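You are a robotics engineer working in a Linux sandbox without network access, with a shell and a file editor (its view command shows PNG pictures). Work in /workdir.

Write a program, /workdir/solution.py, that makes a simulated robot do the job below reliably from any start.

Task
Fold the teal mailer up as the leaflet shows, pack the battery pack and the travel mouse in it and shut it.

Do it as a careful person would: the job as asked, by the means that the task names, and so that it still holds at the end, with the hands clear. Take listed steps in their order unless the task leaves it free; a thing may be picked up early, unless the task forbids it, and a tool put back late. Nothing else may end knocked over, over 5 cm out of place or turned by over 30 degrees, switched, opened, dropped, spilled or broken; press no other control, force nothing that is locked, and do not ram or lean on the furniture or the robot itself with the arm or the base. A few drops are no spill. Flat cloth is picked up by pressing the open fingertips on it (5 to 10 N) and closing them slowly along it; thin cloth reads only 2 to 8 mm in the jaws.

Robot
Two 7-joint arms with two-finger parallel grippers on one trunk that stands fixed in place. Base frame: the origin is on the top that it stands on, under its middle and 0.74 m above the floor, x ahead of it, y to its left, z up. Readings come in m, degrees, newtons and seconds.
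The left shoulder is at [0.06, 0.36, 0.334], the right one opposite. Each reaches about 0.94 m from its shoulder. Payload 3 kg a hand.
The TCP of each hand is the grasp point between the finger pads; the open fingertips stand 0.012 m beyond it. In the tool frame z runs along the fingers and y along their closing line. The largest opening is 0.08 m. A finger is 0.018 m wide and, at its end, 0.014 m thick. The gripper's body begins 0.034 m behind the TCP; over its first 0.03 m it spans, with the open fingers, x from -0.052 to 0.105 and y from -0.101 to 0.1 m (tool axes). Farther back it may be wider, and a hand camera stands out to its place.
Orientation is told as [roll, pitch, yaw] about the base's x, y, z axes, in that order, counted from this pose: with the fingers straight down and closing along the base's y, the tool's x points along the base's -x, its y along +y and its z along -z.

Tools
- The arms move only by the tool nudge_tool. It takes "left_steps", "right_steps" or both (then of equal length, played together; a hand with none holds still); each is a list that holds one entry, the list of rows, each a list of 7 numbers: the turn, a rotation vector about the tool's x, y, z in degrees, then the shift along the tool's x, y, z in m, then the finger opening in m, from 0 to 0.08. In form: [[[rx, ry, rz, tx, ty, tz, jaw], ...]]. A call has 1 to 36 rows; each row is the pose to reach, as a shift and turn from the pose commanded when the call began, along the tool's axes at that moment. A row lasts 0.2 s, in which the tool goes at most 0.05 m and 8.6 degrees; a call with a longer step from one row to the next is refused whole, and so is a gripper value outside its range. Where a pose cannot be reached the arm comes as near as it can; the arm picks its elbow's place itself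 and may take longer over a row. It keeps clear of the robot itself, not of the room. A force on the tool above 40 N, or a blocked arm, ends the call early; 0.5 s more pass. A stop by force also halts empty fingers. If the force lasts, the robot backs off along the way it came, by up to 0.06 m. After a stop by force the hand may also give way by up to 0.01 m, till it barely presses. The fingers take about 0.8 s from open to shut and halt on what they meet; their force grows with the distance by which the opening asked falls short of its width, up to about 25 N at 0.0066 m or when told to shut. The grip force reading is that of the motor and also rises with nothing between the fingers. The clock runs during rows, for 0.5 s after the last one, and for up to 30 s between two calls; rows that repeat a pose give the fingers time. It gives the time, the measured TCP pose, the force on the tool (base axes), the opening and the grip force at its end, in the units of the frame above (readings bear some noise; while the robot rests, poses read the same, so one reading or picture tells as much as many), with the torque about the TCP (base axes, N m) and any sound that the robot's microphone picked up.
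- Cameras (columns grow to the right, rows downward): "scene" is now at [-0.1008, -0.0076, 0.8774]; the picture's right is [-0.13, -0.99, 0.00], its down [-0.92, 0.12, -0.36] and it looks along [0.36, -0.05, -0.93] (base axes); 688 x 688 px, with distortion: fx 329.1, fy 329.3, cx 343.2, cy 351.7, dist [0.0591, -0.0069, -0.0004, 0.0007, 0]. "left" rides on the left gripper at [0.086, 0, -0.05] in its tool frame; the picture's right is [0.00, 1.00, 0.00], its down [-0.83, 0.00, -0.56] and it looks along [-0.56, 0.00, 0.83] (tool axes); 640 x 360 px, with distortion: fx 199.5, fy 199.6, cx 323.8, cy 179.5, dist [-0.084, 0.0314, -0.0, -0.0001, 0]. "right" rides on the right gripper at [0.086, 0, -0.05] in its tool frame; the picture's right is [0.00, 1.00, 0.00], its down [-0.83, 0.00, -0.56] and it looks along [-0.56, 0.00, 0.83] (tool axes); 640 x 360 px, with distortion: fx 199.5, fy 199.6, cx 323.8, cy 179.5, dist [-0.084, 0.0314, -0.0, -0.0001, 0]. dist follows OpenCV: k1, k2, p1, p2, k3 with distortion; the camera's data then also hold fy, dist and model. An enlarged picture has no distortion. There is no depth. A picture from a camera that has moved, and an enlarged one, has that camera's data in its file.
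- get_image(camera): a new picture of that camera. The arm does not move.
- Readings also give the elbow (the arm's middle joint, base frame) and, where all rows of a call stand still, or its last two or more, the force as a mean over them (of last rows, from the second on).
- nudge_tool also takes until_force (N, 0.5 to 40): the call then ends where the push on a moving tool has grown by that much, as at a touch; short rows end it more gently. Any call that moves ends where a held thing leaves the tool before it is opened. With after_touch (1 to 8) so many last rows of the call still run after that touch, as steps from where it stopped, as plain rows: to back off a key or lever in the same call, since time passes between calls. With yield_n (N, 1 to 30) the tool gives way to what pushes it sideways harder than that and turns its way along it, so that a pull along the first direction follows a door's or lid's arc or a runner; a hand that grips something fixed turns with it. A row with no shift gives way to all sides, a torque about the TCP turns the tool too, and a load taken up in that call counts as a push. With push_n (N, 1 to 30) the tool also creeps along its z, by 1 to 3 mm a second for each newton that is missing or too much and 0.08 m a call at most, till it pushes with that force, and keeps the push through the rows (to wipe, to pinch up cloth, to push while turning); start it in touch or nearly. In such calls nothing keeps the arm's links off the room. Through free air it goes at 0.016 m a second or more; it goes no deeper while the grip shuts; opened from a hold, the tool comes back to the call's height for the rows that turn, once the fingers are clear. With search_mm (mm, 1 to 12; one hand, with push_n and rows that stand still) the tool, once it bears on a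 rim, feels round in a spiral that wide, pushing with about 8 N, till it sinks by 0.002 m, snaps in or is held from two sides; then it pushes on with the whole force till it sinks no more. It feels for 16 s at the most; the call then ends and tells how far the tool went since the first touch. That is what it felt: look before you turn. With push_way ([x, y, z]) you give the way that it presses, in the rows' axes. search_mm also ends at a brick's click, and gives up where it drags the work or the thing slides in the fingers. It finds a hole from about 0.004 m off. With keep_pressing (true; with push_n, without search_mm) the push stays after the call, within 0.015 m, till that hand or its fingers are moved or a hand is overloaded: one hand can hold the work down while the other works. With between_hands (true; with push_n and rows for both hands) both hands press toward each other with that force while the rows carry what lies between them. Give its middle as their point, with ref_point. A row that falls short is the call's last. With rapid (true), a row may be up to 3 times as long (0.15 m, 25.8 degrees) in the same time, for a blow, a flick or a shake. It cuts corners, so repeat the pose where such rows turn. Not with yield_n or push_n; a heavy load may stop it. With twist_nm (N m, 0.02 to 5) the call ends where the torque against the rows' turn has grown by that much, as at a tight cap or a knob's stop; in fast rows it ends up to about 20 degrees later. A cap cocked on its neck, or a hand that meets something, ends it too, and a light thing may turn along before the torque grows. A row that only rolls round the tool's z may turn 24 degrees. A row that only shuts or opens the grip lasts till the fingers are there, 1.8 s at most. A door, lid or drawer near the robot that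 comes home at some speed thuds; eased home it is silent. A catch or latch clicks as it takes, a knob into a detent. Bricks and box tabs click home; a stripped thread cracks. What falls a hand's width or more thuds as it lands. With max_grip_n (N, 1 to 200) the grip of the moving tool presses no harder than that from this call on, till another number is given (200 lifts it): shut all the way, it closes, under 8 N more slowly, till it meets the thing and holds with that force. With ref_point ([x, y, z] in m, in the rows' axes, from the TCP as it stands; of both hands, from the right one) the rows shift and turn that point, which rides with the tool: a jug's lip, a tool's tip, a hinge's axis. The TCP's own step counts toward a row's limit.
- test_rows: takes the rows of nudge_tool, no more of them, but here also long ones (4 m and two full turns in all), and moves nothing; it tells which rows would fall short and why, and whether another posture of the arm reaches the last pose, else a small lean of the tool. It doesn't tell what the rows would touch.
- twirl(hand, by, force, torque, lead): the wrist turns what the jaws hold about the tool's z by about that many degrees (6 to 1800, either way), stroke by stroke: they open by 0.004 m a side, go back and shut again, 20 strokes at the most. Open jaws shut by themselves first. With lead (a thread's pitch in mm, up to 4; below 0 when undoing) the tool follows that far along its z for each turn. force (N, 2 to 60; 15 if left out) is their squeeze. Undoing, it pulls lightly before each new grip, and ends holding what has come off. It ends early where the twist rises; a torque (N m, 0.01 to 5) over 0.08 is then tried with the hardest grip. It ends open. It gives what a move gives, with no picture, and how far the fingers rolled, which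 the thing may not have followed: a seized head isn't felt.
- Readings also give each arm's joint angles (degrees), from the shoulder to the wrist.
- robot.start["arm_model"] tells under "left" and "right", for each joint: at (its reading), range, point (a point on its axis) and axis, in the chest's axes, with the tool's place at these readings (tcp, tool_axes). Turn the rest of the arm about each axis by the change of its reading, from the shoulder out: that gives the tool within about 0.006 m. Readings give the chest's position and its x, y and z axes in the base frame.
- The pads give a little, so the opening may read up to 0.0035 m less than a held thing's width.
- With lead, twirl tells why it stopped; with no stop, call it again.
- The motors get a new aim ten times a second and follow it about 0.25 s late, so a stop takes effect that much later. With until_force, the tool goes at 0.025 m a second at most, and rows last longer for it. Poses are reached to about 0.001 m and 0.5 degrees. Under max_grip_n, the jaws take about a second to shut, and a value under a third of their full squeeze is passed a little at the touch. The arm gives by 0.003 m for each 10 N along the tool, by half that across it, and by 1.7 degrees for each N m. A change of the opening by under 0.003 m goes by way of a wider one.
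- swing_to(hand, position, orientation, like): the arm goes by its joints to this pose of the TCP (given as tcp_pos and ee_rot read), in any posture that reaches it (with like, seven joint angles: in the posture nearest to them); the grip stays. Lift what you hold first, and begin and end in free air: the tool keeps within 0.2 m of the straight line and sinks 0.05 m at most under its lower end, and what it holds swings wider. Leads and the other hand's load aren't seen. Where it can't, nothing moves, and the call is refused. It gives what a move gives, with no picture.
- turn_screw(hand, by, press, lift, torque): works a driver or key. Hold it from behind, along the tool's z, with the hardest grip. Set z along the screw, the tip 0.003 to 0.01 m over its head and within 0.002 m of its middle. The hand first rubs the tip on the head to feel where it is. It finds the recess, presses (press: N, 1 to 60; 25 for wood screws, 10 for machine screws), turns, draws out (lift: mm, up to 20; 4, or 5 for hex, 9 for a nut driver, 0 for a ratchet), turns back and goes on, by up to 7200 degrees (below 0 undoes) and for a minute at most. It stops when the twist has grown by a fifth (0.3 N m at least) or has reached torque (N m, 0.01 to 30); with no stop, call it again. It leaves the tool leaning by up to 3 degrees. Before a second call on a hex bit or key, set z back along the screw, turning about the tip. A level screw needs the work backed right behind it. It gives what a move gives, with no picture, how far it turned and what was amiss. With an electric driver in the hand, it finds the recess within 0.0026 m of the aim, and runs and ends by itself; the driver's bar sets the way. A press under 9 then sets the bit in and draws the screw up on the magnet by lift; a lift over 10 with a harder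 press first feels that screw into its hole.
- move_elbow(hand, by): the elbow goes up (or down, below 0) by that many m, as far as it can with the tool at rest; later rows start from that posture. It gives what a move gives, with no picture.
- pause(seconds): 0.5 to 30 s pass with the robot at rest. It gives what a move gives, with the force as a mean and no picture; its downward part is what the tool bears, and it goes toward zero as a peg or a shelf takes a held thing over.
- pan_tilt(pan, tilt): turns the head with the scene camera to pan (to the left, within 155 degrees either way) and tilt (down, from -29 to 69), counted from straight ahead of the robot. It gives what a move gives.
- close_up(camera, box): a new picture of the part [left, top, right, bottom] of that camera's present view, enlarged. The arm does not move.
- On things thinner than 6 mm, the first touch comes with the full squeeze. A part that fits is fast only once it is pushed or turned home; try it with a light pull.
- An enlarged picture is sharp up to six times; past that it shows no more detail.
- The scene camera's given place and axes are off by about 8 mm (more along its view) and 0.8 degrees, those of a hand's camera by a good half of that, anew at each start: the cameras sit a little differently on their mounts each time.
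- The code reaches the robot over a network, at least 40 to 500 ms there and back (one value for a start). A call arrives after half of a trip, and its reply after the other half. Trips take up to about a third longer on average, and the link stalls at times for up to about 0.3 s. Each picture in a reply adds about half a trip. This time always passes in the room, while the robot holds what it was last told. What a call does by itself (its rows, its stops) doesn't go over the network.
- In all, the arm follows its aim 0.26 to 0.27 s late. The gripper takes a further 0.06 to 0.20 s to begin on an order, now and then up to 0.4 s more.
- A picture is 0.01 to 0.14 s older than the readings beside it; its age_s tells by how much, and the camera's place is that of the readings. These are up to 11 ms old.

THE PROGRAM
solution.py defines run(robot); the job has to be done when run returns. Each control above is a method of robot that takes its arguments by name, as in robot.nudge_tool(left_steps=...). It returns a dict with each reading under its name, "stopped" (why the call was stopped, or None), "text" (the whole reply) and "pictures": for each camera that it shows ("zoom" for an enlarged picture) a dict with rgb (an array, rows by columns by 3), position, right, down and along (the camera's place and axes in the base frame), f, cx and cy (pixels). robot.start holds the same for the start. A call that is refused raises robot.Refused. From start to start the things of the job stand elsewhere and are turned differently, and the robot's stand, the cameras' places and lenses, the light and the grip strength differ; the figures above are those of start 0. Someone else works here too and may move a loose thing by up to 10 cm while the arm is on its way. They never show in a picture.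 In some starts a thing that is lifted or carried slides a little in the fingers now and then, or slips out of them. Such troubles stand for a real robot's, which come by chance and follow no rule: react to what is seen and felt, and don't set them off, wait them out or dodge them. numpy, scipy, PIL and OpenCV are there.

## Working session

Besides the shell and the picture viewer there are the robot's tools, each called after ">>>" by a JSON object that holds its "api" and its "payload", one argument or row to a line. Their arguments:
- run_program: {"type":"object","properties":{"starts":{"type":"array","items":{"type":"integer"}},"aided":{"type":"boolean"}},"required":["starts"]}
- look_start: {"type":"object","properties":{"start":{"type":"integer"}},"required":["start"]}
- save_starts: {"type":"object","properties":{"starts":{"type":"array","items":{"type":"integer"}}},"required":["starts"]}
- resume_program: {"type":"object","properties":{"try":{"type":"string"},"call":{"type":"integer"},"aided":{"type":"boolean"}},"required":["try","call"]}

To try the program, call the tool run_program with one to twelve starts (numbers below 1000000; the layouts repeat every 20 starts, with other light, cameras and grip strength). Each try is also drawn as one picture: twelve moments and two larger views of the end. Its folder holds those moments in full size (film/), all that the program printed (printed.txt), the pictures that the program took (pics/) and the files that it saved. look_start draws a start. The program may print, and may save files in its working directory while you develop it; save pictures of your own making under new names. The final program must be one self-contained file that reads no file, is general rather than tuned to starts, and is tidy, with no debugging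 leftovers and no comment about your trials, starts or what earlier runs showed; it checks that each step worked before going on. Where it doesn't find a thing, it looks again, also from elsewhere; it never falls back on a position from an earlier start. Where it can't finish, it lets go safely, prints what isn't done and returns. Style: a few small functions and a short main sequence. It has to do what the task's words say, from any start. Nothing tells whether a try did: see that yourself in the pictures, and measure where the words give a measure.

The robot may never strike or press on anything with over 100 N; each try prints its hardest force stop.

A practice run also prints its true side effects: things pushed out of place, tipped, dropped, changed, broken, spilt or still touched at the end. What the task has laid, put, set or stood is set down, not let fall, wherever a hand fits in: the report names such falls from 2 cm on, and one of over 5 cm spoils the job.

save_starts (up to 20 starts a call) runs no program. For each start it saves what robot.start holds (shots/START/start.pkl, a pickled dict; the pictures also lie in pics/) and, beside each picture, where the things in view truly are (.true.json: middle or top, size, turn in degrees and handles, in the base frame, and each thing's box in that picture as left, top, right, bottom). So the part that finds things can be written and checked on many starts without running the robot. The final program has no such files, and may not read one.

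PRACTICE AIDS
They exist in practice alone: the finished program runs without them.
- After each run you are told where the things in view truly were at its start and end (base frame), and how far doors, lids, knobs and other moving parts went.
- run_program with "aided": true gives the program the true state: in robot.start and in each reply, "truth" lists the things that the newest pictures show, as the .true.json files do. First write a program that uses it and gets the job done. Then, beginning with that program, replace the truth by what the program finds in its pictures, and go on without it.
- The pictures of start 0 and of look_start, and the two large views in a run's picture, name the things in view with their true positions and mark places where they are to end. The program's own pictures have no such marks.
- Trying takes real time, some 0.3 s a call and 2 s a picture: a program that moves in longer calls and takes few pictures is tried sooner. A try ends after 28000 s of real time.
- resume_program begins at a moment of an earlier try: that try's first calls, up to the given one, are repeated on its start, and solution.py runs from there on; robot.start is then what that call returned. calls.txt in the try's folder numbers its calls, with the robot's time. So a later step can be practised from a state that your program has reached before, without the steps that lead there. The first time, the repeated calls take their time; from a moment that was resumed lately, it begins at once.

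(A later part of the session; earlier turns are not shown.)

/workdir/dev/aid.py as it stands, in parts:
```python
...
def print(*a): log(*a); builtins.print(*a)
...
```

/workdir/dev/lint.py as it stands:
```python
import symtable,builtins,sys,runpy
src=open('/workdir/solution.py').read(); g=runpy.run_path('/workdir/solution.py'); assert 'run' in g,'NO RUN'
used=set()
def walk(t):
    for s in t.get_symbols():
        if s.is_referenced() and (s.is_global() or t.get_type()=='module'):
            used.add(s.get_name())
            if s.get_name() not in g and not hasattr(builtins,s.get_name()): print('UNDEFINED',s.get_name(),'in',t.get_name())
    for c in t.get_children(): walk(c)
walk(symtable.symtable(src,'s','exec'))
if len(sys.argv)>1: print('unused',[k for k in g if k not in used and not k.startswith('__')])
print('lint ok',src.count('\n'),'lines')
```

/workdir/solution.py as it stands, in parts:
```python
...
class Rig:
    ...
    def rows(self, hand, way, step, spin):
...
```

View /workdir/pics/inside.png

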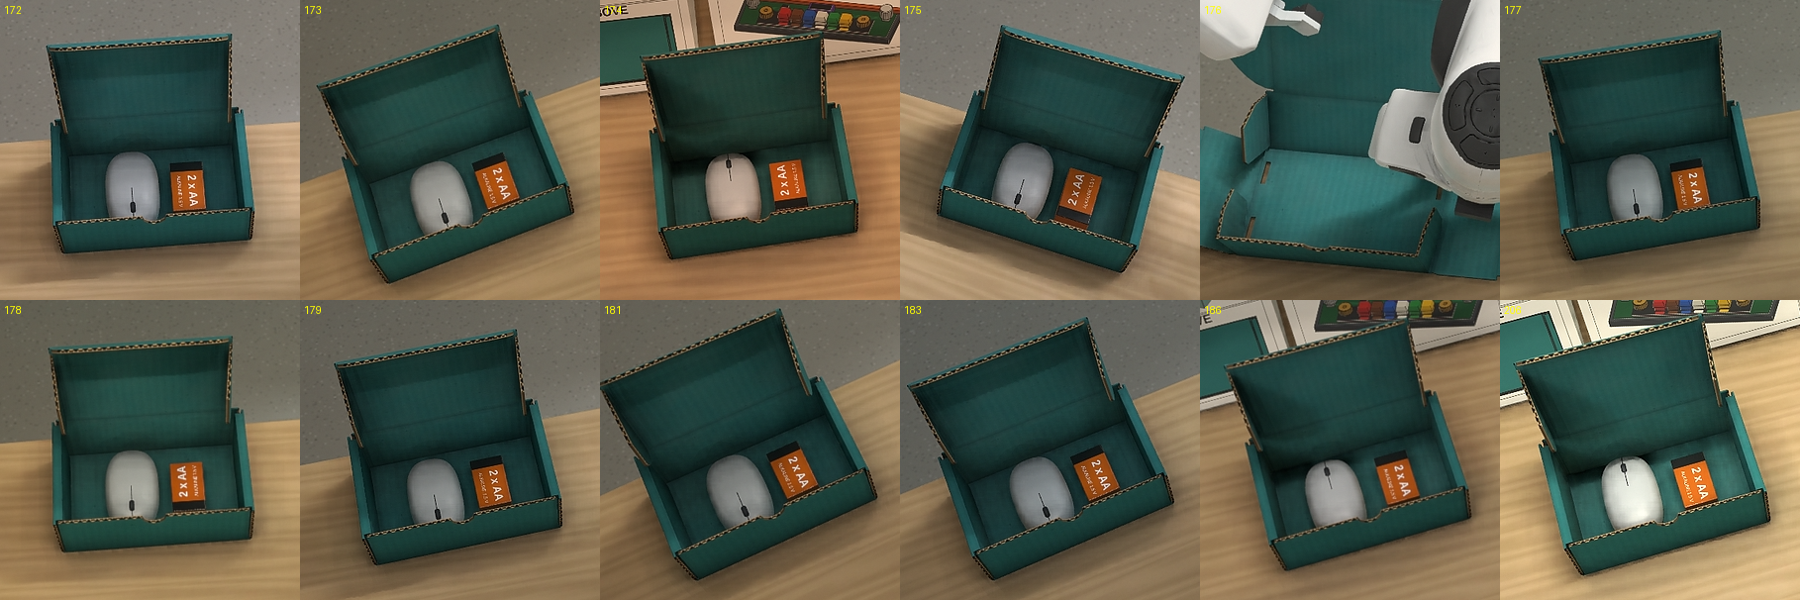

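View /workdir/pics/m176.png

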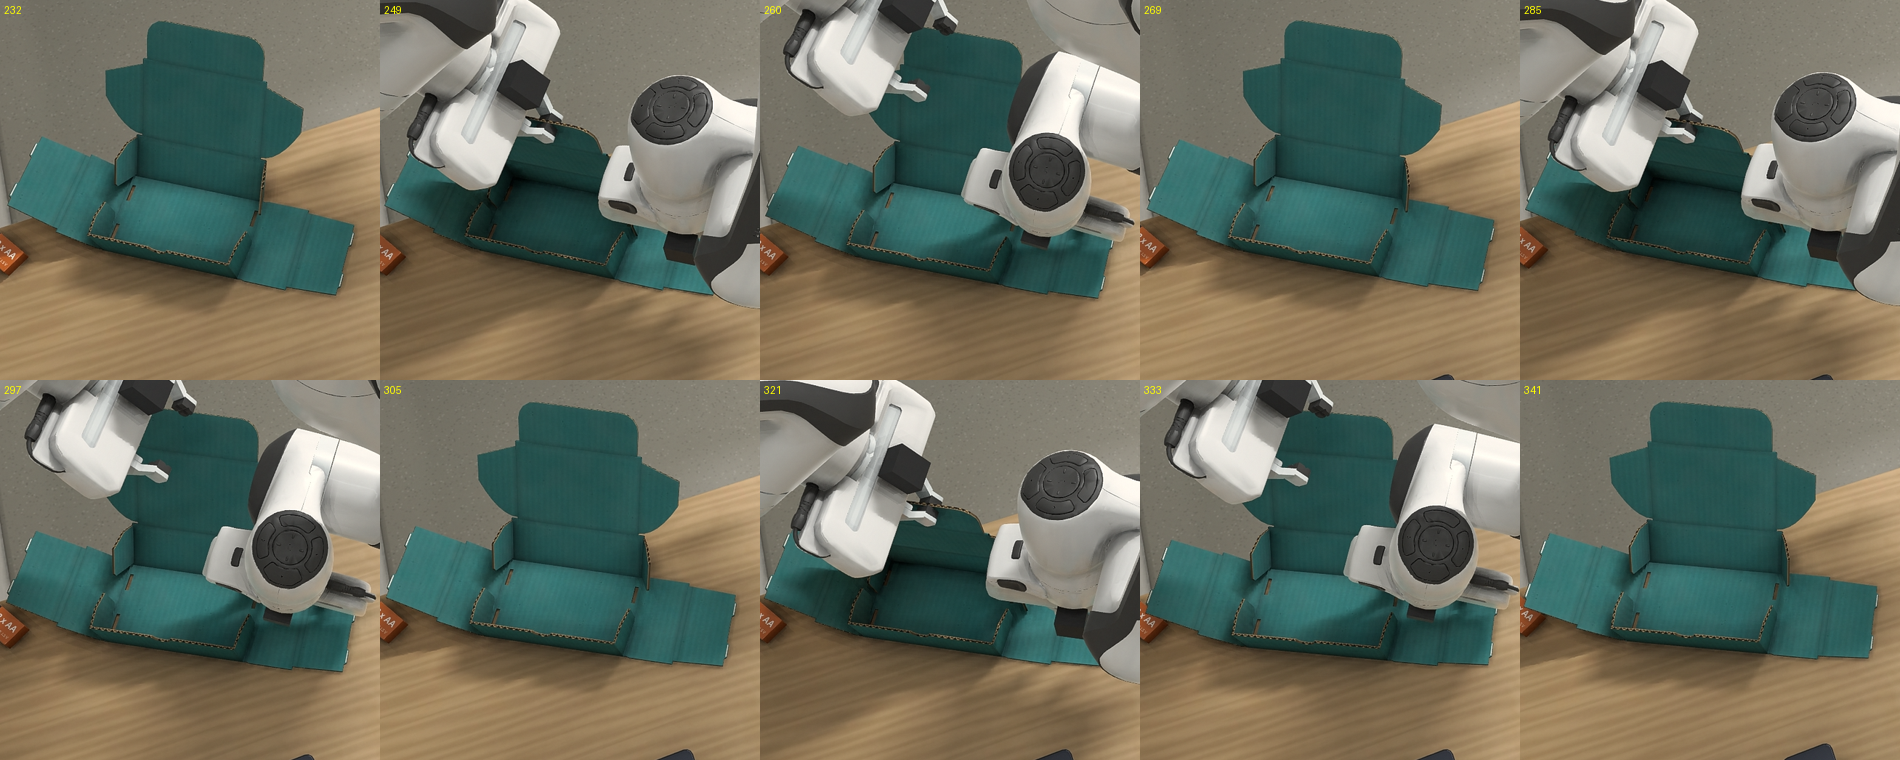

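```bash
cd /workdir; python - <<'E'
import glob,os
from PIL import Image, ImageDraw
ds=sorted(glob.glob('runs/090*')); W=260; M=Image.new('RGB',(W*6,W*2)); rows=[]
for i,d in enumerate(ds):
    z=sorted(glob.glob(d+'/pics/*_zoom.png')); im=Image.open(z[-1]); w,h=im.size
    im=im.crop((int(w*.25),int(h*.28),int(w*.75),int(h*.78))).resize((W,W)); ImageDraw.Draw(im).text((4,4),d[-3:],fill='yellow'); M.paste(im,(W*(i%6),W*(i//6)))
    P={int(os.path.basename(p)[:3]):p for p in glob.glob(d+'/pics/*.png')}
    lone=[P[n] for n in sorted(P) if n>22 and n-1 not in P and n+1 not in P and ('left' in P[n] or 'right' in P[n])]
    rows.append((d[-3:],lone)); print(d[-3:],[os.path.basename(p)[:5] for p in lone])
M.save('pics/ends.png')
n=max(len(l) for _,l in rows); M=Image.new('RGB',(220*n,124*len(rows)))
for r,(k,l) in enumerate(rows):
    for c,p in enumerate(l):
        im=Image.open(p).resize((220,124)); ImageDraw.Draw(im).text((3,3),k+' '+os.path.basename(p)[:5],fill='yellow'); M.paste(im,(220*c,124*r))
M.save('pics/picks.png')
E
python dev/lint.py u; cmp solution.py dev/final_090.py && echo unchanged
```

```text
172 ['171_r', '304_l', '328_l', '353_r', '373_r']
173 ['034_l', '328_l', '354_l', '379_r', '399_r', '464_r']
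174 ['037_l', '091_r', '118_r', '378_r', '402_r', '411_r', '435_l']
175 ['037_r', '191_r', '328_l', '352_l', '377_r', '397_r']
176 ['034_l']
177 ['034_l', '042_l', '332_l', '357_r', '377_r']
178 ['034_l', '326_l', '351_r', '371_r', '377_r']
179 ['034_l', '316_l', '341_r', '361_r']
181 ['034_l', '315_l', '340_r', '360_r', '366_r', '387_r']
183 ['034_l', '055_l', '099_r', '166_r', '341_l', '366_r', '386_r']
186 ['037_r', '204_r', '377_r', '401_r', '421_r']
206 ['037_r', '368_r', '393_r', '413_r']
unused ['run']
lint ok 1759 lines
unchanged
```

View /workdir/pics/ends.png

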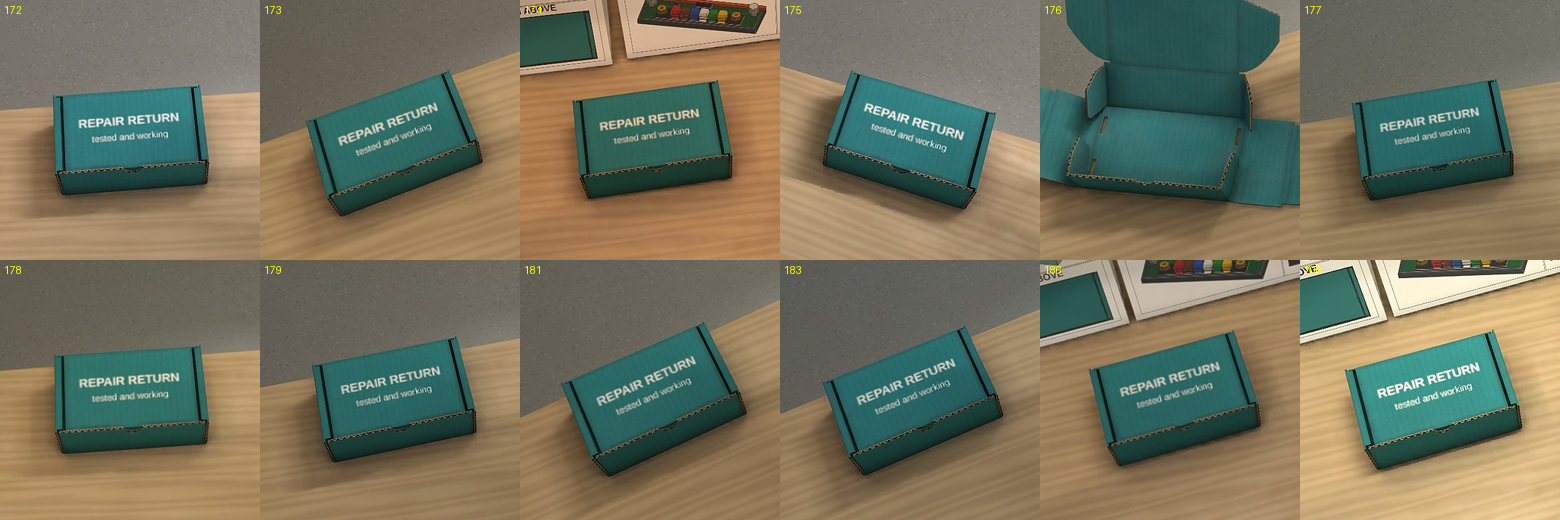

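View /workdir/pics/picks.png

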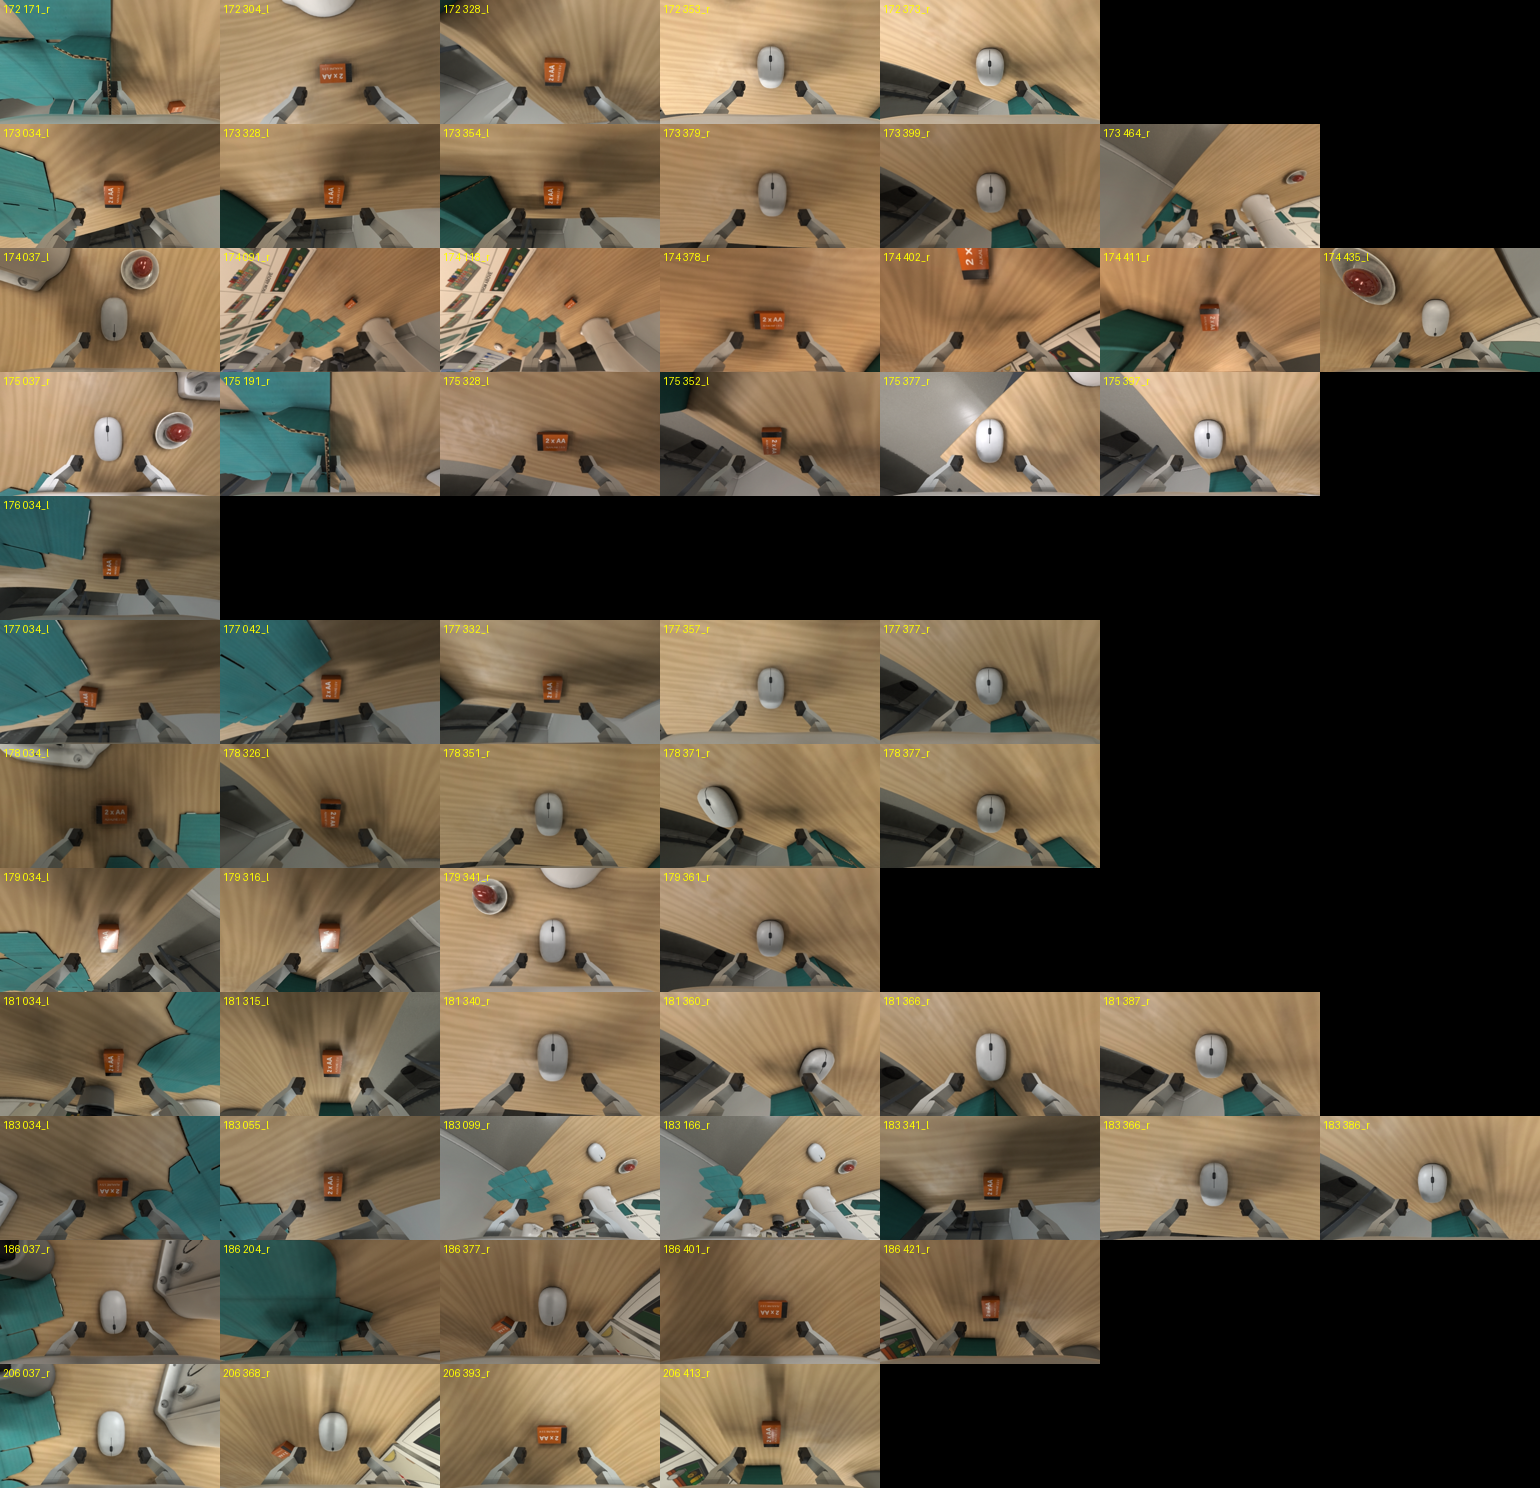

